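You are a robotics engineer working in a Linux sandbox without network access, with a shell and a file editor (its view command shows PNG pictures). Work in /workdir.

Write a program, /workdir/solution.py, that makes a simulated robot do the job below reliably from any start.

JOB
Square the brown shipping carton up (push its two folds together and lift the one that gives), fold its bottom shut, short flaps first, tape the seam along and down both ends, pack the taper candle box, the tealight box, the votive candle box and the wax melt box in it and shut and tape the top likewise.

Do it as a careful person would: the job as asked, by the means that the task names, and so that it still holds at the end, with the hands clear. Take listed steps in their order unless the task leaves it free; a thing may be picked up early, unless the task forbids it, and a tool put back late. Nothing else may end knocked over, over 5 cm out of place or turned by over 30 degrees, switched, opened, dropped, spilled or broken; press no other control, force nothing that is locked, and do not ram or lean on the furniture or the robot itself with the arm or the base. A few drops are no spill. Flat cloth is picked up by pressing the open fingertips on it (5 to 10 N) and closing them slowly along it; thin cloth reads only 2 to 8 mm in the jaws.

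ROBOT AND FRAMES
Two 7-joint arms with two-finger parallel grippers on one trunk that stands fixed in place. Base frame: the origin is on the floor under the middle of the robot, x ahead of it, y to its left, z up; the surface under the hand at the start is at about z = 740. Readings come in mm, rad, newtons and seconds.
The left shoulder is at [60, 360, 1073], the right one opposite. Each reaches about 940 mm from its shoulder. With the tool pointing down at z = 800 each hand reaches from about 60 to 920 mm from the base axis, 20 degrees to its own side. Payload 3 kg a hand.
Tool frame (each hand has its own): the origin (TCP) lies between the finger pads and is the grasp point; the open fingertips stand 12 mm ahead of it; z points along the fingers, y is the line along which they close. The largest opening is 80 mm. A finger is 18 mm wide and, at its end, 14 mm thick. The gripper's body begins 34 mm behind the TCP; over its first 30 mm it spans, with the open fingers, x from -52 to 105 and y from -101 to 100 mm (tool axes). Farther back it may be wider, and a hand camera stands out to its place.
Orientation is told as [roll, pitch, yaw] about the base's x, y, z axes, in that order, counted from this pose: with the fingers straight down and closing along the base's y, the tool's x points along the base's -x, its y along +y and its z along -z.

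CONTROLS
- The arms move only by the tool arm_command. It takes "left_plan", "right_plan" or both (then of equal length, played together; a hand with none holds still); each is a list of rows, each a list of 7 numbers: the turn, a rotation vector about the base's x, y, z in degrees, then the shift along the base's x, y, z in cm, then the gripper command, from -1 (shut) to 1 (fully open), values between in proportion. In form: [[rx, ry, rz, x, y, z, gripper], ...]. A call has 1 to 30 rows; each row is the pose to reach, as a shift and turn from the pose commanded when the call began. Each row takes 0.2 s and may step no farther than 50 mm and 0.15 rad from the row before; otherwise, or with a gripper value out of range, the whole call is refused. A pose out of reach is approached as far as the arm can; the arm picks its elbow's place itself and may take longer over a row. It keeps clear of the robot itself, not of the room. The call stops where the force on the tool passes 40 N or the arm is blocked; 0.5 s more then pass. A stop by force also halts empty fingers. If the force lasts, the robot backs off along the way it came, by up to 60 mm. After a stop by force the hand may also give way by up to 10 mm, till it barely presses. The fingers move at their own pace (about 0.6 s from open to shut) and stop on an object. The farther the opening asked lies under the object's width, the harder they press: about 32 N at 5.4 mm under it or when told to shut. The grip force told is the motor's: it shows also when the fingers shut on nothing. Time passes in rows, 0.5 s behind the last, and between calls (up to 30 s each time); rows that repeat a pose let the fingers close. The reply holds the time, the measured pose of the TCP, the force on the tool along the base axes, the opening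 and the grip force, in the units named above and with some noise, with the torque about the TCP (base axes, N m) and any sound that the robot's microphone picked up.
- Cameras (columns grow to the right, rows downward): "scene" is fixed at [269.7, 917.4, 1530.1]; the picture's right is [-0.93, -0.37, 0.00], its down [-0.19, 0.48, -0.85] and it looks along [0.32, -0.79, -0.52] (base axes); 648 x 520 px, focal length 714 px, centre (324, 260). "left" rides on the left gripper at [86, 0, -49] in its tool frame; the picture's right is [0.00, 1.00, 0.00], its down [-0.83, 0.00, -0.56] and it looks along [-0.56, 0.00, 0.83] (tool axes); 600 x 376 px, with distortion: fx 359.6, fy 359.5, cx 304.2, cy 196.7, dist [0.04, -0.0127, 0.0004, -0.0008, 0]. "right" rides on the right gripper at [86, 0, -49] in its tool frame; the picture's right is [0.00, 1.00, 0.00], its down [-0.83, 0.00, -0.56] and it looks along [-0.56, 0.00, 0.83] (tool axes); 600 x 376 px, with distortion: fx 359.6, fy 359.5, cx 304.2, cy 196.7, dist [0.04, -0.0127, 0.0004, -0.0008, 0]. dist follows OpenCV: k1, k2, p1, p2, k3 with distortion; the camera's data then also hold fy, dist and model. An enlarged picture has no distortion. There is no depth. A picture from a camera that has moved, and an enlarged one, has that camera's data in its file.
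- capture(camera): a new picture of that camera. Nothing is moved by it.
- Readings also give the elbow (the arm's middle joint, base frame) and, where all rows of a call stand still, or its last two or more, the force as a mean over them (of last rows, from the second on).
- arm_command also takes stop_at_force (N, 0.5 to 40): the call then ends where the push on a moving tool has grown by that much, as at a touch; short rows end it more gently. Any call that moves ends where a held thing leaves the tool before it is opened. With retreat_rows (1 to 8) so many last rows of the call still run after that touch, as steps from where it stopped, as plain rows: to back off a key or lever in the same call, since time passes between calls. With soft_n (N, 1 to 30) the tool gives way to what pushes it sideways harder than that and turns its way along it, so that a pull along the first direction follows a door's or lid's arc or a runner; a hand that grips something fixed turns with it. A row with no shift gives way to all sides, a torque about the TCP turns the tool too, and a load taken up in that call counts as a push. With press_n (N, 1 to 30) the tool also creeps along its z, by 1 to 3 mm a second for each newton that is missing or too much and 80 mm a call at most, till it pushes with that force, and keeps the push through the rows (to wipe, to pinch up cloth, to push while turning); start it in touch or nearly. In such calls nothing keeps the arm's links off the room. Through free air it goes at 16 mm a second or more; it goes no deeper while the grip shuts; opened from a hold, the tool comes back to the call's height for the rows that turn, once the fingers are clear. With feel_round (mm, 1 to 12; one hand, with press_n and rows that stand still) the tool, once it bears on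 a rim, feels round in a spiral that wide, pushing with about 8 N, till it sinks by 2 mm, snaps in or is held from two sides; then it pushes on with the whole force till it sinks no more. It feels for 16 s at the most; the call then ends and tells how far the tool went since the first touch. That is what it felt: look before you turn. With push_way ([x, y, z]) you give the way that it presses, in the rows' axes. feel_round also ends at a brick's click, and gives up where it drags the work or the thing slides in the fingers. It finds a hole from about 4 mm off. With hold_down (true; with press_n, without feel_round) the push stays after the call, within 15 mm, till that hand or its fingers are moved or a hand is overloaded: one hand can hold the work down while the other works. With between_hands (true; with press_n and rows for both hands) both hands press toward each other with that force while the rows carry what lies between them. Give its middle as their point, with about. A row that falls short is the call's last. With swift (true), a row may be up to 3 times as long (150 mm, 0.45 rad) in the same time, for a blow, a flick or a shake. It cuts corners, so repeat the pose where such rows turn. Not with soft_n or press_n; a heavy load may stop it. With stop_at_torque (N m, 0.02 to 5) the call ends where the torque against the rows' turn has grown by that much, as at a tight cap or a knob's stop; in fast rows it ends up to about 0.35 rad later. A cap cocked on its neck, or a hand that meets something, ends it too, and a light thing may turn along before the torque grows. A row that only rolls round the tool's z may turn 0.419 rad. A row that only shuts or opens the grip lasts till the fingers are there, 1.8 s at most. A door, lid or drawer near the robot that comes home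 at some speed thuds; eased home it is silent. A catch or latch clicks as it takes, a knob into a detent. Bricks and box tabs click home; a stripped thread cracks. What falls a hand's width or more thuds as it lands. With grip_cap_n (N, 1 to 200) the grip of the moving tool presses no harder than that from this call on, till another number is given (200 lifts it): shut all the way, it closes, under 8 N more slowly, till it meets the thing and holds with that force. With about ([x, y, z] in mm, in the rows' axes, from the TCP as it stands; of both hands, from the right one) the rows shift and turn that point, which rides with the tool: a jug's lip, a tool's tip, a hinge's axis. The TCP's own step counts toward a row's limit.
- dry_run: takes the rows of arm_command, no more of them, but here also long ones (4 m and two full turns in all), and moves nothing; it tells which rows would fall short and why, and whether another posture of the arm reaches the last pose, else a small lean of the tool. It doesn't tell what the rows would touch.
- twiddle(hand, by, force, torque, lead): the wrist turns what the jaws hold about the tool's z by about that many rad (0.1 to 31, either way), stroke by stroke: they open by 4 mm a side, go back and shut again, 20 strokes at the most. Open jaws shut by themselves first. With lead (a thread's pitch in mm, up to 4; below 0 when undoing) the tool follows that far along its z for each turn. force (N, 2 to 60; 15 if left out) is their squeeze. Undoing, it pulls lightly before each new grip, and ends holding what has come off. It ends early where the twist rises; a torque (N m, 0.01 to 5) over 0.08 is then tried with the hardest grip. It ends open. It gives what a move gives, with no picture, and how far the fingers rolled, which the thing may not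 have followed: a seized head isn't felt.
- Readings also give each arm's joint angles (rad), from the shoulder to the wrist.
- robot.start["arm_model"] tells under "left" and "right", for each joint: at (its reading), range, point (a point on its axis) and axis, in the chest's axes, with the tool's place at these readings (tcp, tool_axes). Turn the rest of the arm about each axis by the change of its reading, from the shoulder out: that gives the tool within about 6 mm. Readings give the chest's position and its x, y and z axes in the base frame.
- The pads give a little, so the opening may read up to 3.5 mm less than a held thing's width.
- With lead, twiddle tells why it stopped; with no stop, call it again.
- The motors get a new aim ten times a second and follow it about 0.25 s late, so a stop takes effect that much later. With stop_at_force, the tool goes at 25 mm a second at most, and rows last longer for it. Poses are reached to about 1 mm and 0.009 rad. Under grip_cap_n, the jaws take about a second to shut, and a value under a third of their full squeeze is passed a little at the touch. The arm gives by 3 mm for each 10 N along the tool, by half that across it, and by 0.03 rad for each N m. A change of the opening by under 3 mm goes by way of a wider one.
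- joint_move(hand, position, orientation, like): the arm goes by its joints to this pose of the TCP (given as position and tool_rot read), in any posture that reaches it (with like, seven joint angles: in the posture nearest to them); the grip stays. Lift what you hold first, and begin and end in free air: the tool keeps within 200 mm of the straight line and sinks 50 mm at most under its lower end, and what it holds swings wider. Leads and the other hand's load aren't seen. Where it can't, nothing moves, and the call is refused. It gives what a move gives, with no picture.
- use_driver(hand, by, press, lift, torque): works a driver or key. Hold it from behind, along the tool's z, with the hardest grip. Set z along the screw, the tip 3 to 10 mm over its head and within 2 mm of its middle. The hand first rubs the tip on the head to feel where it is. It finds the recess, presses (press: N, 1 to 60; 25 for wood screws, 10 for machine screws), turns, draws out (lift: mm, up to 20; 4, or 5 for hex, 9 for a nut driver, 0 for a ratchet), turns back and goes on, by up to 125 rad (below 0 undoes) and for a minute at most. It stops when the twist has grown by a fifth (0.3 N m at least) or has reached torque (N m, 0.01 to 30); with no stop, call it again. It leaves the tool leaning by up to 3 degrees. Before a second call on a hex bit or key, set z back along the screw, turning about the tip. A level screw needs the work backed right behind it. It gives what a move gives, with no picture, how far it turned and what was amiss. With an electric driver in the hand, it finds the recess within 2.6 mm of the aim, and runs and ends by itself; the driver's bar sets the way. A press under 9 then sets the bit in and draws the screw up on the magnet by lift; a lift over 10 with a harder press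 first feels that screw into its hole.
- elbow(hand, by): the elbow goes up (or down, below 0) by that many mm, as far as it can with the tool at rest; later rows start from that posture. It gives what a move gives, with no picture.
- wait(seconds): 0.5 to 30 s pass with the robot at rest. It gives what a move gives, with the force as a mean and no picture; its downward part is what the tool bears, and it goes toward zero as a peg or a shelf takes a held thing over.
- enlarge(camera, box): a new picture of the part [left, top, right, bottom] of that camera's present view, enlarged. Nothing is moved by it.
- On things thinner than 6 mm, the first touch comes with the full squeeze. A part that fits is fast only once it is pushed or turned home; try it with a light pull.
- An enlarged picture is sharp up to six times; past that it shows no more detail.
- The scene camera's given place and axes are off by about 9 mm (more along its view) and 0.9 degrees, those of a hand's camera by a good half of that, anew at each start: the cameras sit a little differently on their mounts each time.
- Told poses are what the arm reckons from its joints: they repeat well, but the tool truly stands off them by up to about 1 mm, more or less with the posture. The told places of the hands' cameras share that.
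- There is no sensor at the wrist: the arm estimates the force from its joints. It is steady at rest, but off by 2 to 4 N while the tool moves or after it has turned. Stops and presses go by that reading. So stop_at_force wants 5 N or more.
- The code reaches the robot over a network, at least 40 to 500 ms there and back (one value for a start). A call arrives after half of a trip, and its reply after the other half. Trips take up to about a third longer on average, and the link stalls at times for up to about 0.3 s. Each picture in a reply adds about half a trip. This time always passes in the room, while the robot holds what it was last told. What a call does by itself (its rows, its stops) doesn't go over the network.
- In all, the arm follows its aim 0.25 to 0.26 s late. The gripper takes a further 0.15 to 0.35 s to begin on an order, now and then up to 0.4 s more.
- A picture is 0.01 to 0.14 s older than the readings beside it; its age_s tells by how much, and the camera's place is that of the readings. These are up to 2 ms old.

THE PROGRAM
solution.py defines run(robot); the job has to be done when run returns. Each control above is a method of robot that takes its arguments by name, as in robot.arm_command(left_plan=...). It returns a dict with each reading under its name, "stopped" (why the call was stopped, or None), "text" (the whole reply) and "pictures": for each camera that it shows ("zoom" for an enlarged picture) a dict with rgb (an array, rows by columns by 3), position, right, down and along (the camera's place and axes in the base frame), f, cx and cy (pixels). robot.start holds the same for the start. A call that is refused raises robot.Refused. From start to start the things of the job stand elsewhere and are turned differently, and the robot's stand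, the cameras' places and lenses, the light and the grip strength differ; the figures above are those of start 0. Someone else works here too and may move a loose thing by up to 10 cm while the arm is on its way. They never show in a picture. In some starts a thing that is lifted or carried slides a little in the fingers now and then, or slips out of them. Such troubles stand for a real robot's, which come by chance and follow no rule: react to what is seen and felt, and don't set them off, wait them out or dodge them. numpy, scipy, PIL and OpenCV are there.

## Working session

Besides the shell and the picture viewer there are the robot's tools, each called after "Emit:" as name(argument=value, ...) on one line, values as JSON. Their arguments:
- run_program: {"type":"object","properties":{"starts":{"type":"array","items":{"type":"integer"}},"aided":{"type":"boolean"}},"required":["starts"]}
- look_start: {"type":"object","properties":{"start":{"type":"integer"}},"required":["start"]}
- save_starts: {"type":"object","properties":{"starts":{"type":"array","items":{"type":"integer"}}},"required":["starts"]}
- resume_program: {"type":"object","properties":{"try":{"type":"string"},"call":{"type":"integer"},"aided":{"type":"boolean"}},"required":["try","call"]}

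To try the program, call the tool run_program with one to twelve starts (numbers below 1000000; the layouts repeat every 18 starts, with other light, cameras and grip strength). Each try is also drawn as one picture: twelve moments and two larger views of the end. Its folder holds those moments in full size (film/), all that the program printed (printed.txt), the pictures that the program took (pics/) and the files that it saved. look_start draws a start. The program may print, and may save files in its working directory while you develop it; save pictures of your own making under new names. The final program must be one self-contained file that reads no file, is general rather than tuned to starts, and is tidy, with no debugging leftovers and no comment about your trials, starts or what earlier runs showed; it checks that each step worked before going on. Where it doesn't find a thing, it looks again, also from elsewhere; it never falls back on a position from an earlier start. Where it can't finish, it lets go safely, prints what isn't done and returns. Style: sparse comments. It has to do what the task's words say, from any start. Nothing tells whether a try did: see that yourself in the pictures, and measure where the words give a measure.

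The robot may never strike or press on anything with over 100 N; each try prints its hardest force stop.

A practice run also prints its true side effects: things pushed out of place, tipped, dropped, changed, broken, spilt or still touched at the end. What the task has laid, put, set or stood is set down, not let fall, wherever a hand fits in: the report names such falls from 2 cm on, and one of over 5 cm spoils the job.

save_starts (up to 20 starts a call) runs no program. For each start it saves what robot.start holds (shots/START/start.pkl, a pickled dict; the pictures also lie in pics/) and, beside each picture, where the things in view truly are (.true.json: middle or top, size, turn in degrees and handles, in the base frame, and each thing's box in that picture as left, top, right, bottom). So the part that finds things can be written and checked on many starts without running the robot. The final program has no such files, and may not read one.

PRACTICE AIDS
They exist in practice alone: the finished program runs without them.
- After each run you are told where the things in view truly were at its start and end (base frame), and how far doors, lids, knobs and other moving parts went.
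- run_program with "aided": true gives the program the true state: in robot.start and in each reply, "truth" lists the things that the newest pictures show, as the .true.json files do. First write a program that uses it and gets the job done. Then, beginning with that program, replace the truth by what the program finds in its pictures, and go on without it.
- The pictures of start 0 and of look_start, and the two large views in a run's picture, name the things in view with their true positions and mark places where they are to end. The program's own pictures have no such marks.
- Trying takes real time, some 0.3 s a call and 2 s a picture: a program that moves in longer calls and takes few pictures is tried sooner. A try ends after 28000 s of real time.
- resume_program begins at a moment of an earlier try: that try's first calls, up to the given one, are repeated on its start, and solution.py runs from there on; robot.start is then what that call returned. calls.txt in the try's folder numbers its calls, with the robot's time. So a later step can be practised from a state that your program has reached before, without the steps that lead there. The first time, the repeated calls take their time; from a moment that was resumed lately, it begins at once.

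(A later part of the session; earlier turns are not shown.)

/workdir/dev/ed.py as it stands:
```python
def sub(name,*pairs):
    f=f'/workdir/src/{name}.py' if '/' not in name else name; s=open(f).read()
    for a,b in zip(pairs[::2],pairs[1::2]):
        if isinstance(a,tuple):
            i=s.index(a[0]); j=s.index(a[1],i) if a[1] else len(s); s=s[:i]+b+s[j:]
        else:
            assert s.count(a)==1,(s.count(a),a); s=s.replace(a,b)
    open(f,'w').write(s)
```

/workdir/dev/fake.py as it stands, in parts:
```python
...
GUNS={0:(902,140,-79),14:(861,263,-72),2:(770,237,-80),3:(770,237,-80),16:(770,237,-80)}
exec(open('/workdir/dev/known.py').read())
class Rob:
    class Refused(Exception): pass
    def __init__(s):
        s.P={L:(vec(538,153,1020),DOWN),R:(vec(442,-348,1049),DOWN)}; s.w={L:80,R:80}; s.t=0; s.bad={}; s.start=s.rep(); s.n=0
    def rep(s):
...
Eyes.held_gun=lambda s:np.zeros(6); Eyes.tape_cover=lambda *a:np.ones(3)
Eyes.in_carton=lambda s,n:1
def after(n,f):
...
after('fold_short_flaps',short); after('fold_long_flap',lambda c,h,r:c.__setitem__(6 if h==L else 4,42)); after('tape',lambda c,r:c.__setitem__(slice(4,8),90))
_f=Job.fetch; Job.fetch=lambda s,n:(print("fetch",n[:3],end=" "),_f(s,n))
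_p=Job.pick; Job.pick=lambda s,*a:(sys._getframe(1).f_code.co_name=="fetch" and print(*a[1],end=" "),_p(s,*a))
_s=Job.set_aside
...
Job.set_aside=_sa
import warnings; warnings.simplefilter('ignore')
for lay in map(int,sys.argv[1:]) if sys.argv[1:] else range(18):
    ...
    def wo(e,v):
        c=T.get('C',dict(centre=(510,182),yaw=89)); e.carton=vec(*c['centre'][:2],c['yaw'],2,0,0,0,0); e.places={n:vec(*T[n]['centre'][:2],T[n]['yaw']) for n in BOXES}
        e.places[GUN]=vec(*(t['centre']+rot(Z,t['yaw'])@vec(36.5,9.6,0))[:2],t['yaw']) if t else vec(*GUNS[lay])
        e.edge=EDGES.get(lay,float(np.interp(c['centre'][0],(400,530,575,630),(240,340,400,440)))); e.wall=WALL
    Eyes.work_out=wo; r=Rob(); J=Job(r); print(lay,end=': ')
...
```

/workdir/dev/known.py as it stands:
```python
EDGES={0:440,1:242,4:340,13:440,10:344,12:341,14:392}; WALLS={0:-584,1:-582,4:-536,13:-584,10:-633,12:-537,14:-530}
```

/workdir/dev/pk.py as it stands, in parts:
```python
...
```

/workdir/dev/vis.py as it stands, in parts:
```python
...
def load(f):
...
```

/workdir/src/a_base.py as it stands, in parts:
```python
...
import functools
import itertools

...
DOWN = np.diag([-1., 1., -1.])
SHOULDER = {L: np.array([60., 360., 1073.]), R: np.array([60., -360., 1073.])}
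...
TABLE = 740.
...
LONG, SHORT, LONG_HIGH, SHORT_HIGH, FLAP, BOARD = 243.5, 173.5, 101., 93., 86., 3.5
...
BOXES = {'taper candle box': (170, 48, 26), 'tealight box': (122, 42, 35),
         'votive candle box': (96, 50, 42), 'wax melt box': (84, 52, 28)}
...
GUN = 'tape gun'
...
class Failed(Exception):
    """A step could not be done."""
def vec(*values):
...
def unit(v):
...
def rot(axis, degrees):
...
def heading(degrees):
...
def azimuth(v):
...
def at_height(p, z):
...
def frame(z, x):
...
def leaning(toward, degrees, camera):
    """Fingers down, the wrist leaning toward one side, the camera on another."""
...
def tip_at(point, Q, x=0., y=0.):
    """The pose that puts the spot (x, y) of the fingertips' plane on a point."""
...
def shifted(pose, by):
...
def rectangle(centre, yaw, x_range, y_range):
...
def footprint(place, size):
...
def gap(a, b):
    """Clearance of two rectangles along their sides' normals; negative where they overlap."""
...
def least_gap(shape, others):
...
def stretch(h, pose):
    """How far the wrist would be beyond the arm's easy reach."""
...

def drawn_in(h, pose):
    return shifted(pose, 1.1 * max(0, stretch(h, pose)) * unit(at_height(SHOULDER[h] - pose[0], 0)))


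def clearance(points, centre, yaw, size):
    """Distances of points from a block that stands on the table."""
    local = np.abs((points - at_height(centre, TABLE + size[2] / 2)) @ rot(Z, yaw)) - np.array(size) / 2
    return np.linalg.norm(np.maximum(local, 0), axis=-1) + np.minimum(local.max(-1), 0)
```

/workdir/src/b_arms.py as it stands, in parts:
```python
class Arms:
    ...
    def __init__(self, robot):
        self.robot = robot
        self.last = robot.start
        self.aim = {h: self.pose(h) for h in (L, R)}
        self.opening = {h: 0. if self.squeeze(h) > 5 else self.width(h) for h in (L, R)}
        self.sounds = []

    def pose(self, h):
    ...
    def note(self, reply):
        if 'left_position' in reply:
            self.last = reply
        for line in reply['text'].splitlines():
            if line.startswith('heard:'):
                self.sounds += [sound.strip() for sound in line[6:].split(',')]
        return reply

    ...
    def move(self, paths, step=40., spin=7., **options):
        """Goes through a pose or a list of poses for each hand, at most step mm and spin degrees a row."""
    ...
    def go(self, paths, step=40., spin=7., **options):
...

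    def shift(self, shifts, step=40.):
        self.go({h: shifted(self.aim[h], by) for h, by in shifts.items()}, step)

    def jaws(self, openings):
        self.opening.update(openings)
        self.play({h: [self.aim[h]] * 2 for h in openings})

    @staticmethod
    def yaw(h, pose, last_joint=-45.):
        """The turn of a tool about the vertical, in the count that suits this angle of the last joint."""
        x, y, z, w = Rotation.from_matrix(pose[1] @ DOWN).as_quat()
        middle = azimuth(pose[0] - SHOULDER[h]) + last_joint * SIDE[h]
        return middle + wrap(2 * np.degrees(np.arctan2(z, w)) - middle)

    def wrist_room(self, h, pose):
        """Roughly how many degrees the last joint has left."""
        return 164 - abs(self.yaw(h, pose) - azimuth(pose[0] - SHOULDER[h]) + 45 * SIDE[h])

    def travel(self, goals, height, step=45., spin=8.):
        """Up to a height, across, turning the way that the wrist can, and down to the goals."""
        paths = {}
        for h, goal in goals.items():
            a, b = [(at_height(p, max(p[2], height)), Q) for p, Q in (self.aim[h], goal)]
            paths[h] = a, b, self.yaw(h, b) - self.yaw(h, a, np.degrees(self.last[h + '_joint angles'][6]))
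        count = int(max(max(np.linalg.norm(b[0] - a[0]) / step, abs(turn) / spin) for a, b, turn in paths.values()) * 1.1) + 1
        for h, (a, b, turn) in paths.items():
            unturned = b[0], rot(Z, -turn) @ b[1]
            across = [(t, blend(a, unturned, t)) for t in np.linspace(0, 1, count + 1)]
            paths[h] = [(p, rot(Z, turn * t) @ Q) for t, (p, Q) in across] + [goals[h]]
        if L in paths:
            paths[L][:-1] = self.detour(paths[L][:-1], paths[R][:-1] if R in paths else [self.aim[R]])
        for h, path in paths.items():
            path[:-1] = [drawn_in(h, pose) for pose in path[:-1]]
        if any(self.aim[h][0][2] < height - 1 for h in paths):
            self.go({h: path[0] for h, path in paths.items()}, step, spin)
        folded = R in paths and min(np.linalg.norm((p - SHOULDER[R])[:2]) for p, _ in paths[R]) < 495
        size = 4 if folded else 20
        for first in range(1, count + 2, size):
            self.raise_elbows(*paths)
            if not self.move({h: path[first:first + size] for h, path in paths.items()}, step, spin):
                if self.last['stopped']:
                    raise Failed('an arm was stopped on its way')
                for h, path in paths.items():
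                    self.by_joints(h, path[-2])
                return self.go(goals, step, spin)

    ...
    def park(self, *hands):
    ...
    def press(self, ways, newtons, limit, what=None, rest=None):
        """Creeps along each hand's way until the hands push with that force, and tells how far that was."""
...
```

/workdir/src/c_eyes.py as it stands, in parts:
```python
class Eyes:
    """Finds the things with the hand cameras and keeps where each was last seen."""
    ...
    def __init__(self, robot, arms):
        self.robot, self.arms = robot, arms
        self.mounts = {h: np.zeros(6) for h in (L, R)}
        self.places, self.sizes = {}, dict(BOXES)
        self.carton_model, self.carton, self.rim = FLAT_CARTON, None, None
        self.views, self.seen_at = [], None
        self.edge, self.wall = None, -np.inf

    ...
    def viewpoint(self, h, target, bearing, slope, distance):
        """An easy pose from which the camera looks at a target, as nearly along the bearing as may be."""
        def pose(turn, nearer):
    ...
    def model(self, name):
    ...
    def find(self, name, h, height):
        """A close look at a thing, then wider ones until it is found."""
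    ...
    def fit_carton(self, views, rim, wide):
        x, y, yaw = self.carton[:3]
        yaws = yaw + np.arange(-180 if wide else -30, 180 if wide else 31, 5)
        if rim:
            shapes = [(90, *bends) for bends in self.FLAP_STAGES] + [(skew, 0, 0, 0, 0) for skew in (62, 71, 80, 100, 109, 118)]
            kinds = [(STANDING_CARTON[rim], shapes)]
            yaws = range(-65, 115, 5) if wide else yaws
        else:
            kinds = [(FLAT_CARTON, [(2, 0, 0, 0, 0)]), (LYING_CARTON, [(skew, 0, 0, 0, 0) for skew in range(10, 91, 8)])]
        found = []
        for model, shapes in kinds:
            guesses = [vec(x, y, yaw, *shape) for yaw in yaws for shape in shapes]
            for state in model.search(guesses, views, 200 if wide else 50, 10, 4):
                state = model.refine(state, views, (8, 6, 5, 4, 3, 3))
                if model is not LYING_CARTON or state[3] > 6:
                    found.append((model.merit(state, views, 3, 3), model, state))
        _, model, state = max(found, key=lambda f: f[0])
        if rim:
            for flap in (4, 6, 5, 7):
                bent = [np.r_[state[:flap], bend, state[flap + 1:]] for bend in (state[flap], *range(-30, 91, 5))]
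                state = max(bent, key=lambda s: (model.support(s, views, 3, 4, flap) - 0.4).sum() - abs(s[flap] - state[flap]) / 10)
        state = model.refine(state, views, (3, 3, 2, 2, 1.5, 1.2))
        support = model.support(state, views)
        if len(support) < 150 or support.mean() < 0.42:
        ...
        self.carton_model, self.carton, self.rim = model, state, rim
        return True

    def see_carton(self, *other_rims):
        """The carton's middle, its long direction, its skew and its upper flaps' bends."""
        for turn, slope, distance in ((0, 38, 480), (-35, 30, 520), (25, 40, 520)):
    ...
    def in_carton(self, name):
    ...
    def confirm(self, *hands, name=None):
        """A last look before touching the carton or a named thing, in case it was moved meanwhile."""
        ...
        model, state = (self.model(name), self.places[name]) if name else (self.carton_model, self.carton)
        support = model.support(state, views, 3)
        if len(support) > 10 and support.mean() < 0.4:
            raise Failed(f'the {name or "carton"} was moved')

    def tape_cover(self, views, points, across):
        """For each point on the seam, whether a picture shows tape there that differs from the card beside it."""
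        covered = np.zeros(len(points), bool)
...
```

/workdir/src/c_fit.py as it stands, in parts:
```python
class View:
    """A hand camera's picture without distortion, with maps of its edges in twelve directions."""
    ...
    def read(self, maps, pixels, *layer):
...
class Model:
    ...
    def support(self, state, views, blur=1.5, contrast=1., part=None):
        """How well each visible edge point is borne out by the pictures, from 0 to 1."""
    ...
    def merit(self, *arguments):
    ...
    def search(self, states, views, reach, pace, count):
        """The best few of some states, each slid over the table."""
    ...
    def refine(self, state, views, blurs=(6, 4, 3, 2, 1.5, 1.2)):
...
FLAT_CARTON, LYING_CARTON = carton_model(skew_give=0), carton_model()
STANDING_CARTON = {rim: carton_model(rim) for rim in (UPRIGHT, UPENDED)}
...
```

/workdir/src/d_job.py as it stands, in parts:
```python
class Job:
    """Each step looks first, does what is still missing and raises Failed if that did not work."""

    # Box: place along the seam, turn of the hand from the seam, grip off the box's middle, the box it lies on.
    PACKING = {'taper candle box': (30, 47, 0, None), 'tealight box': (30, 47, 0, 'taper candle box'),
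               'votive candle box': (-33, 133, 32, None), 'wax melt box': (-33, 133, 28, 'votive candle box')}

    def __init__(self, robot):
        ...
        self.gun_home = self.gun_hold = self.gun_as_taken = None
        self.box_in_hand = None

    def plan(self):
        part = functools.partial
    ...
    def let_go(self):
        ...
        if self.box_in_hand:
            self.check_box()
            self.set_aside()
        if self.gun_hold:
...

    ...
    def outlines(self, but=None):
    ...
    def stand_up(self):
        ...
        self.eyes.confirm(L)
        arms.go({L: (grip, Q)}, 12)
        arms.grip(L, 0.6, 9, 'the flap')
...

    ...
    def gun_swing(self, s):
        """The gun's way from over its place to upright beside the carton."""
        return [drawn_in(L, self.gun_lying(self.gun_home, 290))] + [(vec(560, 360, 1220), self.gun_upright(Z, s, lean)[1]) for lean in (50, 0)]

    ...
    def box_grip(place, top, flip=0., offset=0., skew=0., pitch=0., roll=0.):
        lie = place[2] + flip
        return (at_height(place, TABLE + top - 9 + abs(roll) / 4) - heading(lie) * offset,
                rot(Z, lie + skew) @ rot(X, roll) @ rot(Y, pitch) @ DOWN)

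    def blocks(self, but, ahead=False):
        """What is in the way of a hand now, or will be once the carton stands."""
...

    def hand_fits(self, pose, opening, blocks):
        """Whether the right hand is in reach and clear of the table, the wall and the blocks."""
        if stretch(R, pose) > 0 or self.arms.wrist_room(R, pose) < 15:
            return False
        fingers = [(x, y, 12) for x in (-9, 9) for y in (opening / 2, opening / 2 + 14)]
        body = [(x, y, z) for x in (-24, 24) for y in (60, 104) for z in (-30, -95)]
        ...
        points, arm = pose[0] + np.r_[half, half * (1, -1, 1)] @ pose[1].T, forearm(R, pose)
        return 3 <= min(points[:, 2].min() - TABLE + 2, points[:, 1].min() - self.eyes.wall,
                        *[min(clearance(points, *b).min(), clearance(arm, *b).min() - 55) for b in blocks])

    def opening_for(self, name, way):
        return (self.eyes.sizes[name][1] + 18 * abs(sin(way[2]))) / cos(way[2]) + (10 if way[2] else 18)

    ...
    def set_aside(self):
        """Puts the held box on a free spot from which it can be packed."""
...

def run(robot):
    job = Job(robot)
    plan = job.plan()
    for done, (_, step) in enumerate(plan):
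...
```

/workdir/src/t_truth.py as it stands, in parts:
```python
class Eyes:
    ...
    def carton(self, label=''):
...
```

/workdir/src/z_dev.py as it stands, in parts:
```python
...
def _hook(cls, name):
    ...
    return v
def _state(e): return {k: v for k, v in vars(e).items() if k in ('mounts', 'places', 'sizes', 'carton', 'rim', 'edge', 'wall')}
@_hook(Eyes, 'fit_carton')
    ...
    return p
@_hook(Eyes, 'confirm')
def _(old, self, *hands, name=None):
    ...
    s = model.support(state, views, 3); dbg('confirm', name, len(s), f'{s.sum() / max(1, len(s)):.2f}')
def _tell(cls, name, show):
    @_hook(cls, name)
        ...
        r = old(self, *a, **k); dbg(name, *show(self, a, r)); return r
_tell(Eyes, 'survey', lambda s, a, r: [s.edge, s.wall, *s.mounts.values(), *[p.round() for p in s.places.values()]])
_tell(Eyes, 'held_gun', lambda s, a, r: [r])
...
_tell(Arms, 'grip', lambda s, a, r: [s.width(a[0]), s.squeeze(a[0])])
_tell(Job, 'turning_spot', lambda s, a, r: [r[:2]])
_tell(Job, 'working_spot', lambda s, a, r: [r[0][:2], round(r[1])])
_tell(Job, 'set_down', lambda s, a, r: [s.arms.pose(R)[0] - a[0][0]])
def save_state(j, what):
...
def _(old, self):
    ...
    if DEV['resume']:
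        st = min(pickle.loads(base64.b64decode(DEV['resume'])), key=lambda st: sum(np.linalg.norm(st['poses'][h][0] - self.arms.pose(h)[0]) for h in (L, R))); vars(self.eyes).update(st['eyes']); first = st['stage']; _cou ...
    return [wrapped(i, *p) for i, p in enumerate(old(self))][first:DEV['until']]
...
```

```bash
cd /workdir; W=260 ./d 059
```

```text
-- 059_start11
0 == finding the things t 0
19 survey 440 -634 [-2.2 0.5 -3.4 0 -0 0.3] [-0.7 -1.1 -4.4 -0.4 -0.1 -0.2] [575 -414 -168] [901 -147 -133] [820 -364 -171] [745 -523 -62] [895 136 -63]
19 == bringing the boxes within reach t 25
19 working_spot [540 70] 23
19 working_spot [540 70] 23
24 found tealight box [901.3 -146.6 -132.3] [0.3 0.4] -0.3
24 working_spot [540 70] 23
24 == fetch t 60
27 confirm tealight box 62 0.97
29 grip 42.7 37.0
30 working_spot [540 70] 23
34 set_down [0.3 0.2 1 ]
39 found tealight box [591.1 -519.7 -180.1] [1.1 0.3] -0.1
39 working_spot [540 70] 23
39 working_spot [540 70] 23
39 working_spot [540 70] 23
-- 059_start14
0 == finding the things t 0
19 survey 392 -532 [-3.1 -2.6 7.1 0.1 0.6 0 ] [-1.3 3.1 1.3 0.4 0.4 -0.2] [506 -334 -123] [884 -46 -77] [651 -312 -161] [738 -419 -95] [862 263 -72]
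19 == bringing the boxes within reach t 22
24 found tealight box [885.1 -45.9 -78.2] [0.1 1.1] -0.2
24 stretch -9.029923082166647
26 -12 every row is in reach
26 -8 every row is in reach
26 -5 every row is in reach
26 -1 every row is in reach
26 3 every row is in reach
26 7 every row is in reach
26 13 every row is in reach
34 press 8 8.3
35 [3.1 1.5 10 ]
36 [3.7 2.4 9.2]
37 [4.2 2.5 9 ]
38 [3.7 1.5 8.6]
44 found tealight box [855 -55.9 -78 ] [-0 1.1] 0.0
44 working_spot [502 40] 22
44 working_spot [502 40] 22
48 found tealight box [854.4 -55.9 -77.9] [-0.6 1.1] 0.1
48 working_spot [502 40] 22
48 == fetch t 90
51 confirm tealight box 64 0.84
53 grip 42.2 30.3
54 working_spot [502 40] 22
56 !! stopped in row 3 (right hand): the held thing left the tool; the commanded pose is now the measured one
56 FAILED Failed('an arm was stopped on its way') ['_gather:1550', 'gather:1390', 'within_reach:1382', 'fetch:1372', 'set_aside:1358', 'travel:289']
62 == bringing the boxes within reach t 112
62 working_spot [502 40] 22
62 working_spot [502 40] 22
68 found tealight box [855.2 -51 -112.1] [0.2 1 ] -0.1
68 working_spot [502 40] 22
68 == fetch t 119
71 confirm tealight box 54 0.95
73 grip 41.0 30.1
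74 working_spot [502 40] 22
76 !! the right forearm leant on something, up to 169 N stopped in row 18 (right hand): the arm was blocked (forearm on something outside); the commanded pose is now the measured one
76 FAILED Failed('an arm was stopped on its way') ['gather:1390', 'within_reach:1382', 'fetch:1372', 'set_aside:1358', 'travel:289']
-- 059_start16
0 == finding the things t 0
17 survey 392 -534 [-2.9 -5.6 5.7 0.2 -0.2 0.1] [-1.9 1.4 -3.8 0.1 -0.3 0 ] [578 -400 -30] [853 5 -33] [853 -287 -69] [784 -430 -23] [820 238 -80]
17 == bringing the boxes within reach t 22
17 working_spot [502 40] 22
17 working_spot [502 40] 22
22 found tealight box [852.4 4.2 -33.4] [0.4 0.2] -0.4
22 working_spot [502 40] 22
22 == fetch t 54
26 confirm tealight box 28 0.90
28 grip 63.6 23.4
29 working_spot [502 40] 22
31 !! stopped in row 11 (right hand): the held thing left the tool; the commanded pose is now the measured one
31 FAILED Failed('an arm was stopped on its way') ['gather:1390', 'within_reach:1382', 'fetch:1372', 'set_aside:1358', 'travel:289']
39 == bringing the boxes within reach t 88
39 working_spot [502 40] 22
39 working_spot [502 40] 22
46 found tealight box [825.4 -94.7 -184.3] [0.4 -0.7] -0.3
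46 working_spot [502 40] 22
46 == fetch t 96
50 confirm tealight box 54 0.06
52 FAILED Failed('the tealight box was not gripped') ['gather:1390', 'within_reach:1382', 'fetch:1371', 'pick:1323', 'grip:340']
-- 059_start4
0 == finding the things t 0
17 survey 340 -536 [-2.3 0.9 3.6 -0.3 0.1 0.4] [-4.2 1.8 -8.6 0.2 -0.2 -0.5] [564 -320 -62] [818 -17 -87] [725 -66 -173] [702 -294 -122] [770 237 -80]
17 == bringing the boxes within reach t 21
17 working_spot [490 30] 20
17 working_spot [490 30] 20
22 found tealight box [817.7 -16.8 -86.8] [-0.3 0.2] 0.2
22 working_spot [490 30] 20
22 == fetch t 55
25 confirm tealight box 62 0.93
26 FAILED Failed('an arm was stopped or could not reach') ['gather:1390', 'within_reach:1382', 'fetch:1371', 'pick:1322']
32 == bringing the boxes within reach t 75
32 working_spot [490 30] 20
32 working_spot [490 30] 20
38 found tealight box [817.8 -16.7 -86.9] [-0.2 0.3] 0.1
38 working_spot [490 30] 20
38 == fetch t 81
41 confirm tealight box 62 0.91
43 grip 43.3 21.7
44 working_spot [490 30] 20
48 set_down [-0.8 0.4 1 ]
53 found tealight box [739 -422.1 -180.1] [-0 -0.1] -0.1
53 working_spot [490 30] 20
53 working_spot [490 30] 20
53 working_spot [490 30] 20
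```

```bash
cd /workdir
python3 - <<'E'
import pickle,glob
for f in sorted(glob.glob('/workdir/runs/059_start4/look_0[2-5]*')):
    d=pickle.load(open(f,'rb')); print(f[-20:],{k[:3]:v['centre'] for k,v in d['truth'].items() if k[:3] in('tea','vot')})
E
grep -E "^(2[4-7]) r" runs/059_start4/log.txt; python3 dev/pk.py 2 1 runs/059_start4/look_025*.pkl runs/058_start4/look_311*.pkl
```

```text
t4/look_022_find.pkl {'tea': [818.0, -17.0, 757.0], 'vot': [725.0, -66.0, 761.0]}
t4/look_025_pick.pkl {'tea': [818.0, -17.0, 757.0], 'vot': [725.0, -66.0, 761.0]}
t4/look_038_find.pkl {'tea': [818.0, -17.0, 757.0], 'vot': [723.0, -66.0, 761.0]}
t4/look_041_pick.pkl {'tea': [818.0, -17.0, 757.0], 'vot': [738.0, -14.0, 761.0]}
t4/look_053_find.pkl {'tea': [739.0, -422.0, 757.0], 'vot': [738.0, -14.0, 761.0]}
24 r [820.0, -62.0, 828.0] [-0.13, -0.26, 1.66] [-0.6, -1.2, -2.8] [0.3, 1.12, 0.07, 1.0, 0.2, 0.86, -1.44] [364.0, -260.0, 1138.0] 59.9
26 r [821.0, -62.0, 780.0] [-0.12, -0.26, 1.66] [1.4, 0.1, 1.0] [0.3, 1.23, 0.08, 0.92, 0.2, 0.83, -1.45] [369.0, -259.0, 1103.0] 59.9
27 r [820.0, -62.0, 1021.0] [-0.13, -0.26, 1.66] [0.5, 0.8, 0.7] [0.28, 0.9, 0.09, 0.89, 0.16, 1.18, -1.36] [345.0, -270.0, 1205.0] 59.9
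```

View /workdir/v/m.png

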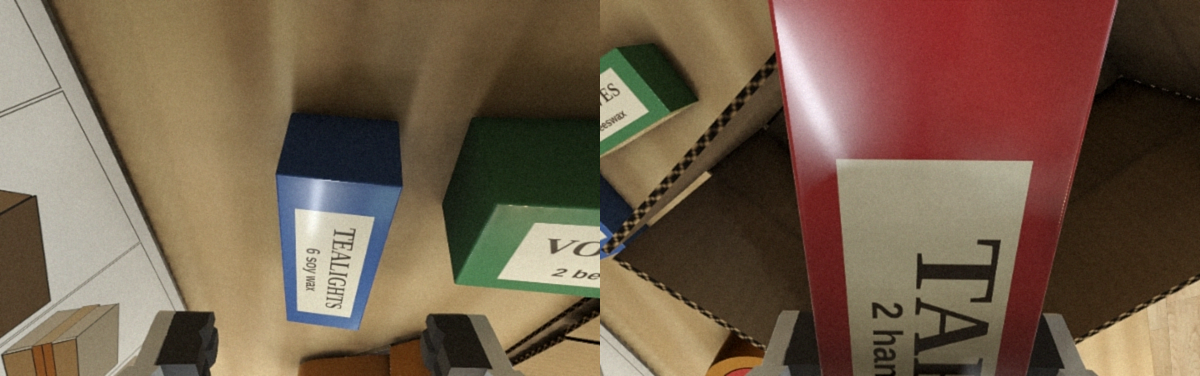

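```bash
cd /workdir; python3 - <<'E'
exec(open('dev/ed.py').read())
sub('a_base',("def drawn_in","def clearance"),'''def shortest_way(free, good):
    """Grid cells from (0, 0) through free ones to the second of two good ones in a row; empty if there is no way."""
    queue, seen = [(0., False, [(0, 0)])], set()
    while queue:
        length, was_good, way = heapq.heappop(queue)
        if way[-1] not in seen and free(way[-1]):
            is_good = good(way[-1])
            if is_good and was_good:
                return way
            for i, j in itertools.product((-1, 0, 1), repeat=2):
                heapq.heappush(queue, (length + np.hypot(i, j), is_good, way + [(way[-1][0] + i, way[-1][1] + j)]))
        seen.add(way[-1])
    return []


''',"import itertools","import heapq\nimport itertools")
sub('b_arms',"        self.sounds = []\n","        self.wall = -np.inf\n",
("        for line in reply['text']","        return reply"),"",
"drawn_in(h, pose) for","self.drawn_in(h, pose) for",
"    def travel(",'''    def drawn_in(self, h, pose):
        """The pose shifted until it is within reach and the wrist is well off the wall."""
        p, Q = shifted(pose, 1.1 * max(0, stretch(h, pose)) * unit(at_height(SHOULDER[h] - pose[0], 0)))
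        return p + Y * max(0, self.wall + 125 - min(p[1], p[1] - 250 * Q[1, 2])), Q

    def travel(''')
s=open('src/c_eyes.py').read().replace("self.edge, self.wall = None, -np.inf","self.edge = None").replace('self.wall','self.arms.wall'); open('src/c_eyes.py','w').write(s)
sub('c_eyes',("        support = model.support(state, views, 3)\n        if len(support) > 10","            raise Failed(f'the {name or"),'''        support = model.support(state, views, 3)
        rivals = [model.refine(rival, views, (4, 3, 2)) for rival in model.search([state], views, 110, 10, 1)]
        moved = any(np.linalg.norm((rival - state)[:2]) > 12 and model.merit(rival, views, 2) > 1.3 * model.merit(state, views, 2)
                    for rival in rivals)
        if len(support) > 10 and (moved or support.mean() < 0.4):
''')
sub('d_job',"[drawn_in(L, self.gun","[self.arms.drawn_in(L, self.gun",
"            self.check_box()\n            self.set_aside()","            self.put_back()",
("    @staticmethod\n    def box_grip","    def blocks"),'''    def box_grip(self, name, place, flip):
        lie = place[2] + flip
        return (at_height(place, TABLE + self.eyes.sizes[name][2] - 9) - heading(lie) * self.PACKING[name][2],
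                rot(Z, lie) @ self.packing_tilt(name))

    def packed_top(self, name):
        under = self.PACKING[name][3]
        return (self.packed_top(under) if under else 2 * BOARD) + self.eyes.sizes[name][2]

    def packing_tilt(self, name):
        """For a low box the hand leans a little, or its wrist would meet a flap."""
        return rot(Y, 7 if self.packed_top(name) < 40 else 0) @ DOWN

''',
"        fingers = [(x, y, 12) for x in (-9, 9) for y in (opening / 2, opening / 2 + 14)]","        fingers = [(x, opening / 2 + y, z) for x in (-9, 9) for y, z in ((0, 12), (14, 12), (21, -8), (27, -28))]",
"self.eyes.wall,","self.arms.wall,",
("    def opening_for","\n\ndef run("),'''    def packing_grips(self, name, place, blocks):
        grips = [self.box_grip(name, place, flip) for flip in (0, 180)]
        return [grip for grip in grips if self.hand_fits(grip, self.eyes.sizes[name][1] + 18, blocks)]

    def slide_way(self, name, touch):
        """Shifts by which fingertips in that pose can slide a box to a place that it can be packed from."""
        eyes = self.eyes
        place, size, now, later = eyes.places[name], eyes.sizes[name], self.blocks(name), self.blocks(name, ahead=True)
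        others = self.outlines(name) + [footprint(at_height(*now[-1][:2]), now[-1][2]),
                                        rectangle(vec(0, self.arms.wall), 0, (0, 2000), (-100, 0))]
        needed = rectangle(eyes.carton, eyes.carton[2], *((-150, 150), (-120, 120)) if eyes.rim else ((-240, 370), (-50, 50)))
        least = min(8, least_gap(footprint(place, size), others) - 2)

        def free(cell):
            by = vec(*cell, 0) * 15
            return (place[0] + by[0] > min(place[0], eyes.edge + 60) - 1 and least_gap(footprint(place + by, size), others) > least
                    and self.hand_fits(shifted(touch, by), 10, now))

        def good(cell):
            there = place + vec(*cell, 0) * 15
            return bool(least_gap(footprint(there, size), others) > 33 and gap(footprint(there, size), needed) > 0
                        and there[1] < -130 and self.packing_grips(name, there, later))
        return [vec(*cell, 0) * 15 for cell in shortest_way(free, good)]

    def slide(self, name):
        """Presses the fingertips on a box that can't be packed from where it lies, and draws it away."""
        arms, place, size = self.arms, self.eyes.places[name], self.eyes.sizes[name]
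        back = unit(at_height(SHOULDER[R] - place, 0))
        for tilt, off, camera in itertools.product((0, 20, 30, 40), (0, -0.2, 0.2, -0.33, 0.33), (-back, np.cross(back, Z))):
            if tilt and camera @ back > -0.5:
                continue
            point = at_height(place, TABLE + size[2]) + heading(place[2]) * off * size[0]
            touch = tip_at(point, leaning(back, tilt, camera), x=-9 if tilt else 0)
            way = self.slide_way(name, touch)
            if way:
                break
        else:
            raise Failed(f'the {name} is out of reach')
        arms.opening[R] = 10
        arms.travel({R: shifted(touch, Z * 50)}, TABLE + 230)
        self.eyes.confirm(R, name=name)
        arms.go({R: shifted(touch, Z * 2)}, 8)
        sunk = arms.press({R: -Z}, 11, 14, f'the {name}') - 2
        self.eyes.places[name] = place + way[-1]
        arms.go({R: [shifted(touch, by - Z * sunk) for by in way]}, 8)
        arms.shift({R: Z * 50}, 15)

    def within_reach(self, name):
        """Finds a box, moves it if need be, and gives the grip for packing it."""
        for _ in range(4):
            place = self.eyes.find(name, R, TABLE + 240)
            grips = self.packing_grips(name, place, self.blocks(name, ahead=True))
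            if grips:
                return max(grips, key=lambda grip: self.arms.wrist_room(R, grip))
            self.slide(name)
        raise Failed(f'the {name} could not be brought within reach')

    def gather(self):
        """While the carton is flat, moves the boxes that the arm could not get at later."""
        places = self.eyes.places
        for name in sorted(places.keys() & BOXES, key=lambda name: np.linalg.norm((places[name] - SHOULDER[R])[:2])):
            if not self.packing_grips(name, places[name], self.blocks(name, ahead=True)):
                self.arms.park(L)
                self.within_reach(name)

    def check_box(self):
        if self.arms.width(R) < 15:
            self.box_in_hand = None
            raise Failed('the box slipped out')

    def set_down(self, pose):
        """Lowers the box until it bears, and lets go."""
        arms = self.arms
        self.check_box()
        arms.move({R: shifted(pose, -Z * 4)}, 5, stop_at_force=7)
        self.check_box()
        if arms.pose(R)[0][2] > pose[0][2] + 17:
            raise Failed('the box met something on its way down')
        arms.jaws({R: arms.width(R) + 10})
        self.box_in_hand = None

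    def put_back(self):
        self.check_box()
        self.arms.travel({R: shifted(self.box_in_hand, Z * 60)}, TABLE + 260)
        self.set_down(self.box_in_hand)
        self.arms.shift({R: Z * 60})

    def pack(self, name):
        arms, eyes = self.arms, self.eyes
        along, yaw, _, _ = self.PACKING[name]
        centre, s, _, _ = eyes.see_carton()
        arms.travel({L: eyes.viewpoint(L, centre + Z * 130, -85, 55, 540)}, 1080)
        if name in self.lifted and eyes.in_carton(name):
            return
        grip = self.within_reach(name)
        width = eyes.sizes[name][1]
        arms.opening[R] = width + 18
        arms.travel({R: shifted(grip, Z * 60)}, TABLE + 230)
        eyes.confirm(R, name=name)
        arms.go({R: grip}, 5, stop_at_force=12)
        arms.grip(R, width - 6, width + 6, f'the {name}')
        self.box_in_hand = grip
        self.lifted.add(name)
        arms.shift({R: Z * 15}, 5)
        Q = rot(Z, azimuth(s) + yaw) @ self.packing_tilt(name)
        goal = at_height(centre + s * along + Q[:, 2] * 50, TABLE + max(32, self.packed_top(name) - 9))
        arms.travel({R: (at_height(goal, TABLE + 245), Q)}, TABLE + 260)
        eyes.confirm(L)
        self.set_down((goal, Q))
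        arms.shift({R: Z * 200}, 20)
        if not eyes.in_carton(name):
            raise Failed(f'the {name} is not in the carton')
''',"        self.box_in_hand = None\n\n    def plan","        self.box_in_hand, self.lifted = None, set()\n\n    def plan")
sub('c_eyes',"                return True\n        return False\n\n    def confirm","                self.places.pop(name, None)\n                return True\n        return False\n\n    def confirm")
sub('z_dev',"'edge', 'wall')}","'edge')} | dict(wall=e.arms.wall)","vars(self.eyes).update(st['eyes']);","vars(self.eyes).update(st['eyes']); self.arms.wall = st['eyes']['wall'];","'fetch'","'slide'","s.edge, s.wall","s.edge, s.arms.wall",
("@_hook(Eyes, 'confirm')","def _tell"),"","_tell(Job, 'working_spot', lambda s, a, r: [r[0][:2], round(r[1])])\n","","_tell(Job, 'turning_spot', lambda s, a, r: [r[:2]])\n","")
sub('dev/fake.py',("_f=Job.fetch","import warnings"),'''_s=Job.slide
def _sa(s,n):
    print(n[:3],s.eyes.places[n],end=''); _s(s,n); p=s.eyes.places[n]; print('->',p[:2],round(np.degrees(np.arccos(-s.arms.aim[R][1][2,2]))),'LATE '*bool(s.eyes.rim),end=' ')
Job.slide=_sa
''',"e.wall=WALL","e.arms.wall=WALL","lambda s,n:1","lambda s,n:(s.places.pop(n),1)[1]")
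open('dev/known.py','a').write("EDGES.update({11:440,16:392}); WALLS.update({11:-634,16:-534})\n")
E
./d 058 | grep survey | cut -c1-20; time python3 dev/fake.py
cat > dev/tf.py <<'E'
import glob,pickle,sys
exec(''.join(open(f'/workdir/src/{n}.py').read() for n in ('a_base','b_arms','c_fit','c_eyes')))
rng=np.random.default_rng(0)
for f in sorted(f for r in sys.argv[1:] for f in glob.glob(f'/workdir/runs/{r}*/look_*.pkl')):
    who=f.split('look_')[1][4:-4]
    if who in('survey','see_carton','find','held_gun','taped','in_carton','pack'): continue
    d=pickle.load(open(f,'rb')); e=Eyes(None,None); vars(e).update(d['eyes'])
    e.carton_model=STANDING_CARTON[e.rim] if e.rim else FLAT_CARTON if e.carton[3]<6 else LYING_CARTON
    views=[View(p,e.mounts[h],d['widths'][h],2) for h,p in d['pics'].items()]; e.look=lambda *a,**k:views
    name=GUN if who=='take_gun' else min(BOXES,key=lambda n:np.linalg.norm((e.places.get(n,Z)-d['poses'][R][0])[:2])) if who in('pick','slide') else None
    st=e.places[name] if name else e.carton; out=''
    for r in (0,4,4,20,20,20,35,35,35,60,60,100,100):
        by=heading(rng.uniform(0,360))[:2]*r; st[:2]+=by
        try: e.confirm(name=name); out+='.'
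        except Failed: out+='M'
        st[:2]-=by
    print(who[:9],out,end=' | ')
E
time python3 dev/tf.py 058 059
```

```text
19 survey 440 -584 [
17 survey 390 -534 [
17 survey 342 -584 [
17 survey 340 -536 [
0: tea [ 852. -373. -140.]-> [ 822. -448.] 0  t 918 [537.  67.  21.] take_gun/l/far 4; return_gun/l/far 4; turn_over/l/wrist 1;
1: t 924 [469.   7.  16.] turn_over/l/wrist 6;
2: t 892 [497.  37.  20.] turn_over/l/wrist 6;
3: wax [ 841.  -57. -128.]FAILED bringing the boxes within reach the wax melt box is out of reach t 30 [ 562.  153. -105.]
4: tea [818. -17.  93.]-> [ 818. -197.] 20  t 924 [487.  27.  18.] turn_over/l/wrist 5;
5: tea [ 883. -181.  161.]FAILED bringing the boxes within reach the tealight box is out of reach t 30 [593.  44. -84.]
6: t 909 [489.  27.  19.] turn_over/l/wrist 5;
7: tea [810. -28.  76.]-> [ 810. -148.] 20  t 930 [497.  37.  20.] turn_over/l/wrist 6;
8: tap [ 462. -467.  -57.]-> [ 462. -392.] 0  wax [ 822. -453. -132.]-> [ 822. -393.] 0  t 980 [493.  37.  20.] turn_over/l/wrist 6;
9: t 911 [495.  37.  20.] turn_over/l/wrist 6;
10: wax [ 617. -507. -165.]-> [ 662. -507.] 0  t 950 [501.  37.  20.] turn_over/l/wrist 5;
11: tea [ 901. -147.   48.]FAILED bringing the boxes within reach the tealight box is out of reach t 31 [621.  10. -77.]
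12: tap [591. -30.  26.]-> [ 426. -150.] 0  t 907 [528.  77.  22.] turn_over/l/wrist 2;
13: tea [867. -99.  54.]FAILED bringing the boxes within reach the tealight box is out of reach t 30 [630.  55. -90.]
14: tea [885. -47. -78.]FAILED bringing the boxes within reach the tealight box is out of reach t 30 [592.  82. -82.]
15: t 879 [502.  37.  20.] turn_over/l/wrist 5;
16: tea [852.   4. 147.]FAILED bringing the boxes within reach the tealight box is out of reach t 31 [597.  77. -95.]
17: vot [ 710. -456. -174.]-> [ 710. -411.] 0  t 929 [499.  37.  20.] turn_over/l/wrist 6;
square ...MMMMMMMMM. | turn_lyin ...MMMMMMMMMM | stand_up ...MMMM.MMMMM | fold_shor ...MMMMMMMMMM | fold_long ...MMMMMMMMMM | fold_long ...MMMMMMMMMM | take_gun ...MMMMMMMMMM | tape ...MMMMMMMMMM | square ...MMMMMM.MMM | turn_lyin ...MMMMMMMMMM | stand_up MMMMMMMMMMMMM | fold_shor ...MMMMMMMMMM | fold_long ...MMMMMMMMMM | fold_long ...MMMMMMMMMM | take_gun ...MMMMMMMMMM | tape ...MMMMMMMMMM | turn_over ...MMMMMMMMMM | square ...MMMMMMMMM. | turn_lyin ...MMMMMMMMMM | stand_up .....M.MMMMMM | fold_shor ....MMMMMMMMM | fold_long ...MMMMMMMMMM | fold_long ...MMMMMMMMMM | take_gun ...MMMMMMMMMM | tape ...MMMMMMMMMM | turn_over ...MMMMMMMMMM | square ...MMMMMMMMMM | turn_lyin ...MMMMMMMMMM | stand_up .....MMMMMMMM | fold_shor ...M.MMMMMMMM | fold_long ...MMMMMMMMMM | fold_long ...MMMMMMMMMM | take_gun ...MMMMMMMMMM | tape ...MMMMMMMMMM | turn_over ...MMMMMMMMMM | pick M..M.MMMMMMMM | pick MMMMMMMMMMMMM | pick ...MMMMMMMMMM | pick ...MMMMMMMM.M | pick ...MMMMMMMMMM | pick ...MMMMMMMMMM | pick MMMMMMMMMMMMM | pick ...MMMMMMMMMM | pick ...MMMMMMMMMM | 
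real	1m39.299s
user	1m38.768s
sys	0m0.162s

real	0m25.711s
user	0m25.699s
sys	0m0.196s
```

```bash
cd /workdir; echo 'EDGES.update({15:390,2:342}); WALLS.update({15:-534,2:-584})' >> dev/known.py; ./d 058 | grep -B2 survey | cut -c1-20 | tr '\n' ' '; python3 - <<'E'
exec(open('dev/ed.py').read())
sub('d_job',("        others = self.outlines(name) + [foot","        return [vec(*cell"),'''        things = self.outlines(name)
        others = things + [footprint(at_height(*now[-1][:2]), now[-1][2]), rectangle(Y * self.arms.wall, 0, (0, 2000), (-99, 0))]
        needed = [] if eyes.rim else [rectangle(eyes.carton, eyes.carton[2], (-240, 360), (-45, 45)),
                                      rectangle(vec(eyes.edge, 110), 0, (-99, 320), (-230, 230))]
        least = min(8, least_gap(footprint(place, size), others) - 2)

        def free(cell):
            by = vec(*cell, 0) * 10
            return (place[0] + by[0] > min(place[0], eyes.edge + 60) - 1 and least_gap(footprint(place + by, size), others) > least
                    and self.hand_fits(shifted(touch, by), 10, now))

        def good(cell):
            there = place + vec(*cell, 0) * 10
            return bool(least_gap(footprint(there, size), things) > 20 and least_gap(footprint(there, size), needed) > 0
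                        and self.packing_grips(name, there, later))
''',"[vec(*cell, 0) * 15 for","[vec(*cell, 0) * 10 for")
sub('c_eyes',("        support = model.support(state, views, 3)\n        rivals","            raise Failed(f'the {name or"),'''        rival = model.refine(model.search([state], views, 110, 10, 1)[0], views, (4, 3, 2))
        here, there = [model.support(s, views, 3) for s in (state, rival)]
        elsewhere = np.linalg.norm((rival - state)[:2]) > 12 and there.sum() > here.sum()
        if len(here) > 10 and here.mean() < max(0.4, there.mean() - 0.12 if elsewhere else 0):
''')
E
python3 dev/tf.py 058 059; python3 dev/fake.py 3 5 11 12 13 14 16
```

```text
-- 058_start13 0 == finding the thi 19 survey 440 -584 [ -- -- 058_start15 0 == finding the thi 17 survey 390 -534 [ -- -- 058_start2 0 == finding the thi 17 survey 342 -584 [ -- -- 058_start4 0 == finding the thi 17 survey 340 -536 [ square ...MMMMMMMMM. | turn_lyin ...MMMMMMMMMM | stand_up ...MM.M.MMMM. | fold_shor ...MMMMMMMMMM | fold_long ...MMMMMMMMMM | fold_long ...MMMMMMMMMM | take_gun ...MMMMMMMMMM | tape ...MMMMMMMMMM | square ...MMMM.M.MMM | turn_lyin ...MMMMMMMMMM | stand_up ............. | fold_shor ...MMMMMMMMMM | fold_long ...MMMMMMMMMM | fold_long ...MMMMMMMMMM | take_gun ...MMMMMMMMMM | tape ...MMMMMMMMMM | turn_over ...MMMMMMMMMM | square ...MM.MMMMMM. | turn_lyin ...MMMMMMMMMM | stand_up ........M.... | fold_shor ....MMMMMMMMM | fold_long ...MMMMMMMMMM | fold_long ...MMMMMMMMMM | take_gun ...MMMMMMMMMM | tape ...MMMMMMMMMM | turn_over ...MMMMMMMMMM | square ...MMMMMMMMMM | turn_lyin ...MMMMMMMMMM | stand_up ......MMM...M | fold_shor ...M.MMMMMMMM | fold_long ...MMMMMMMMMM | fold_long ...MMMMMMMMMM | take_gun ...MMMMMMMMMM | tape ...MMMMMMMMMM | turn_over ...MMMMMMMMMM | pick ...M.MMMMMMMM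 | pick MMMMMMMMMMMMM | pick ...MMMMMMMMMM | pick ...MMMMMMMM.M | pick ...MMMMMMMMMM | pick ...MMMMMMMMMM | pick MMMMMMMMMMMMM | pick ...MMMMMMMMMM | pick ...MMMMMMMMMM | 3: wax [ 841.  -57. -128.]-> [801. -57.] 20  t 905 [510.  57.  21.] turn_over/l/wrist 4;
5: tea [ 883. -181.  161.]FAILED bringing the boxes within reach the tealight box is out of reach t 30 [593.  44. -84.]
11: tea [ 901. -147.   48.]FAILED bringing the boxes within reach the tealight box is out of reach t 31 [621.  10. -77.]
12: tap [591. -30.  26.]-> [ 691. -150.] 0  t 906 [498.  37.  20.] turn_over/l/wrist 6;
13: tea [867. -99.  54.]FAILED bringing the boxes within reach the tealight box is out of reach t 30 [630.  55. -90.]
14: tea [885. -47. -78.]-> [ 795. -117.] 40  t 928 [499.  37.  20.] turn_over/l/wrist 6;
16: tea [852.   4. 147.]-> [ 792. -116.] 30  t 936 [499.  37.  20.] turn_over/l/wrist 6;
```

```bash
cd /workdir; python3 - <<'E'
exec(open('dev/ed.py').read())
sub('a_base',("def shortest_way","def clearance"),'''def shortest_way(free, good, pace=10.):
    """Shifts over the table that lead through free ones to the nearest good one; empty if there is no way."""
    queue, seen = [(0., [(0., 0., 0.)])], set()
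    while queue:
        length, way = heapq.heappop(queue)
        if way[-1] not in seen and free(vec(*way[-1])):
            if good(vec(*way[-1])):
                return list(np.array(way))
            for step in itertools.product((-pace, 0, pace), (-pace, 0, pace), [0]):
                heapq.heappush(queue, (length + np.linalg.norm(step), way + [tuple(vec(*step) + way[-1])]))
        seen.add(way[-1])
    return []


''')
sub('d_job',("        def free(cell)","    def slide(self"),'''        def free(by):
            return (place[0] + by[0] > min(place[0], eyes.edge + 60) - 1 and least_gap(footprint(place + by, size), others) > least
                    and self.hand_fits(shifted(touch, by), 10, now))

        def good(by):
            shape = footprint(place + by, size)
            return (least_gap(shape, things) > 20 and least_gap(shape, needed) > 0
                    and all(self.packing_grips(name, place + by + 6 * heading(a), later) for a in range(0, 360, 90)))
        return shortest_way(free, good)

''',
"grip off the box's middle, the box","grips off the box's middle, the box",
("    PACKING = ","\n    def __init__"),'''    PACKING = {'taper candle box': (30, 47, [0], None), 'tealight box': (30, 47, [0, -22, 22], 'taper candle box'),
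               'votive candle box': (-33, 133, [32], None), 'wax melt box': (-33, 133, [28], 'votive candle box')}
''',
"def box_grip(self, name, place, flip):","def box_grip(self, name, place, flip, offset):","heading(lie) * self.PACKING[name][2]","heading(lie) * offset",
("        grips = [self.box_grip(name, place, flip) for","\n    def slide_way"),'''        """The grips that fit, the best first."""
        grips = [grip for offset in self.PACKING[name][2]
                 for grip in sorted((self.box_grip(name, place, flip, offset) for flip in (0, 180)),
                                    key=lambda grip: -self.arms.wrist_room(R, grip))]
        return [grip for grip in grips if self.hand_fits(grip, self.eyes.sizes[name][1] + 18, blocks)]
''',"return max(grips, key=lambda grip: self.arms.wrist_room(R, grip))","return grips[0]",
"if stretch(R, pose) > 0 or","if stretch(R, pose) > 6 or",
("        back = unit(at_height(SHOULDER[R] - place, 0))","        arms.opening[R] = 10"),'''        touch, way = self.slide_plan(name)
        if not way:
            raise Failed(f'the {name} is out of reach')
''',"        arms, place, size = self.arms, self.eyes.places[name], self.eyes.sizes[name]\n","        arms = self.arms\n","self.eyes.places[name] = place + way[-1]","self.eyes.places[name] += way[-1]",
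"    def slide(self, name):",'''    def slide_plan(self, name):
        place, size = self.eyes.places[name], self.eyes.sizes[name]
        back = unit(at_height(SHOULDER[R] - place, 0))
        turns = [(frame(-Z, np.cross(back, Z)), 0)] + [(leaning(back, tilt, -back), -9 * bool(tilt)) for tilt in (0, 20, 30, 40)]
        for (Q, corner), off in itertools.product(turns, (0, -0.2, 0.2, -0.33, 0.33)):
            touch = tip_at(at_height(place, TABLE + size[2]) + heading(place[2]) * off * size[0], Q, x=corner)
            way = self.slide_way(name, touch)
            if way:
                return touch, way
        return None, []

    def slide(self, name):''',
"self.blocks(name, ahead=True)):\n                self.arms.park(L)","self.blocks(name, ahead=True)) and self.slide_plan(name)[1]:\n                self.arms.park(L)",
"arms.go({L: (grip, Q)}, 12)","arms.go({L: (grip, Q)}, 5, stop_at_force=12)")
E
time python3 dev/fake.py
```

```text
0: t 878 [537.  67.  21.] take_gun/l/far 4; return_gun/l/far 4; turn_over/l/wrist 1; pack/r/far 5;
1: t 926 [469.   7.  16.] turn_over/l/wrist 6;
2: t 893 [499.  37.  20.] turn_over/l/wrist 6;
3: wax [ 841.  -57. -128.]-> [811. -57.] 20  t 906 [510.  57.  21.] turn_over/l/wrist 4;
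4: tea [818. -17.  93.]-> [ 818. -167.] 20  t 927 [487.  27.  18.] turn_over/l/wrist 5;
5: tea [ 883. -181.  161.]-> [ 843. -181.] 20  t 920 [510.  47.  20.] turn_over/l/wrist 4;
6: t 911 [489.  27.  19.] turn_over/l/wrist 5;
7: tea [810. -28.  76.]-> [790. -38.] 20  t 928 [497.  37.  20.] turn_over/l/wrist 6;
8: tap [ 462. -467.  -57.]-> [ 462. -437.] 0  wax [ 822. -453. -132.]-> [ 822. -403.] 0  t 968 [493.  37.  20.] turn_over/l/wrist 6;
9: t 913 [495.  37.  20.] turn_over/l/wrist 6;
10: wax [ 617. -507. -165.]-> [ 607. -507.] 0  t 956 [501.  37.  20.] turn_over/l/wrist 5;
11: tea [ 901. -147.   48.]-> [ 851. -257.] 20  t 922 [537.  67.  21.] slide/r/far 3; take_gun/l/wrist 10; tape/l/wrist 10; return_gun/l/wrist 10; shut/l/wrist 9; turn_over/l/wrist 1;
12: tap [591. -30.  26.]-> [ 681. -140.] 0  t 903 [498.  37.  20.] turn_over/l/wrist 6;
13: vot [ 907. -242.    7.]-> [ 867. -242.] 20  tea [867. -99.  54.]-> [ 827. -119.] 20 LATE  t 939 [537.  67.  21.] turn_over/l/wrist 1; slide/r/far 3;
14: tea [885. -47. -78.]-> [785. -47.] 40  t 930 [499.  37.  20.] turn_over/l/wrist 6; pack/r/far 3;
15: t 878 [497.  37.  20.] turn_over/l/wrist 6;
16: tea [852.   4. 147.]-> [802. -66.] 20  t 936 [499.  37.  20.] slide/r/far 6; turn_over/l/wrist 6;
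17: vot [ 710. -456. -174.]-> [ 710. -416.] 0  t 931 [499.  37.  20.] turn_over/l/wrist 6;
real	2m5.584s
user	2m3.848s
sys	0m0.101s
```

```bash
cd /workdir; ./mk fails=2
```

```text
(no output)
```

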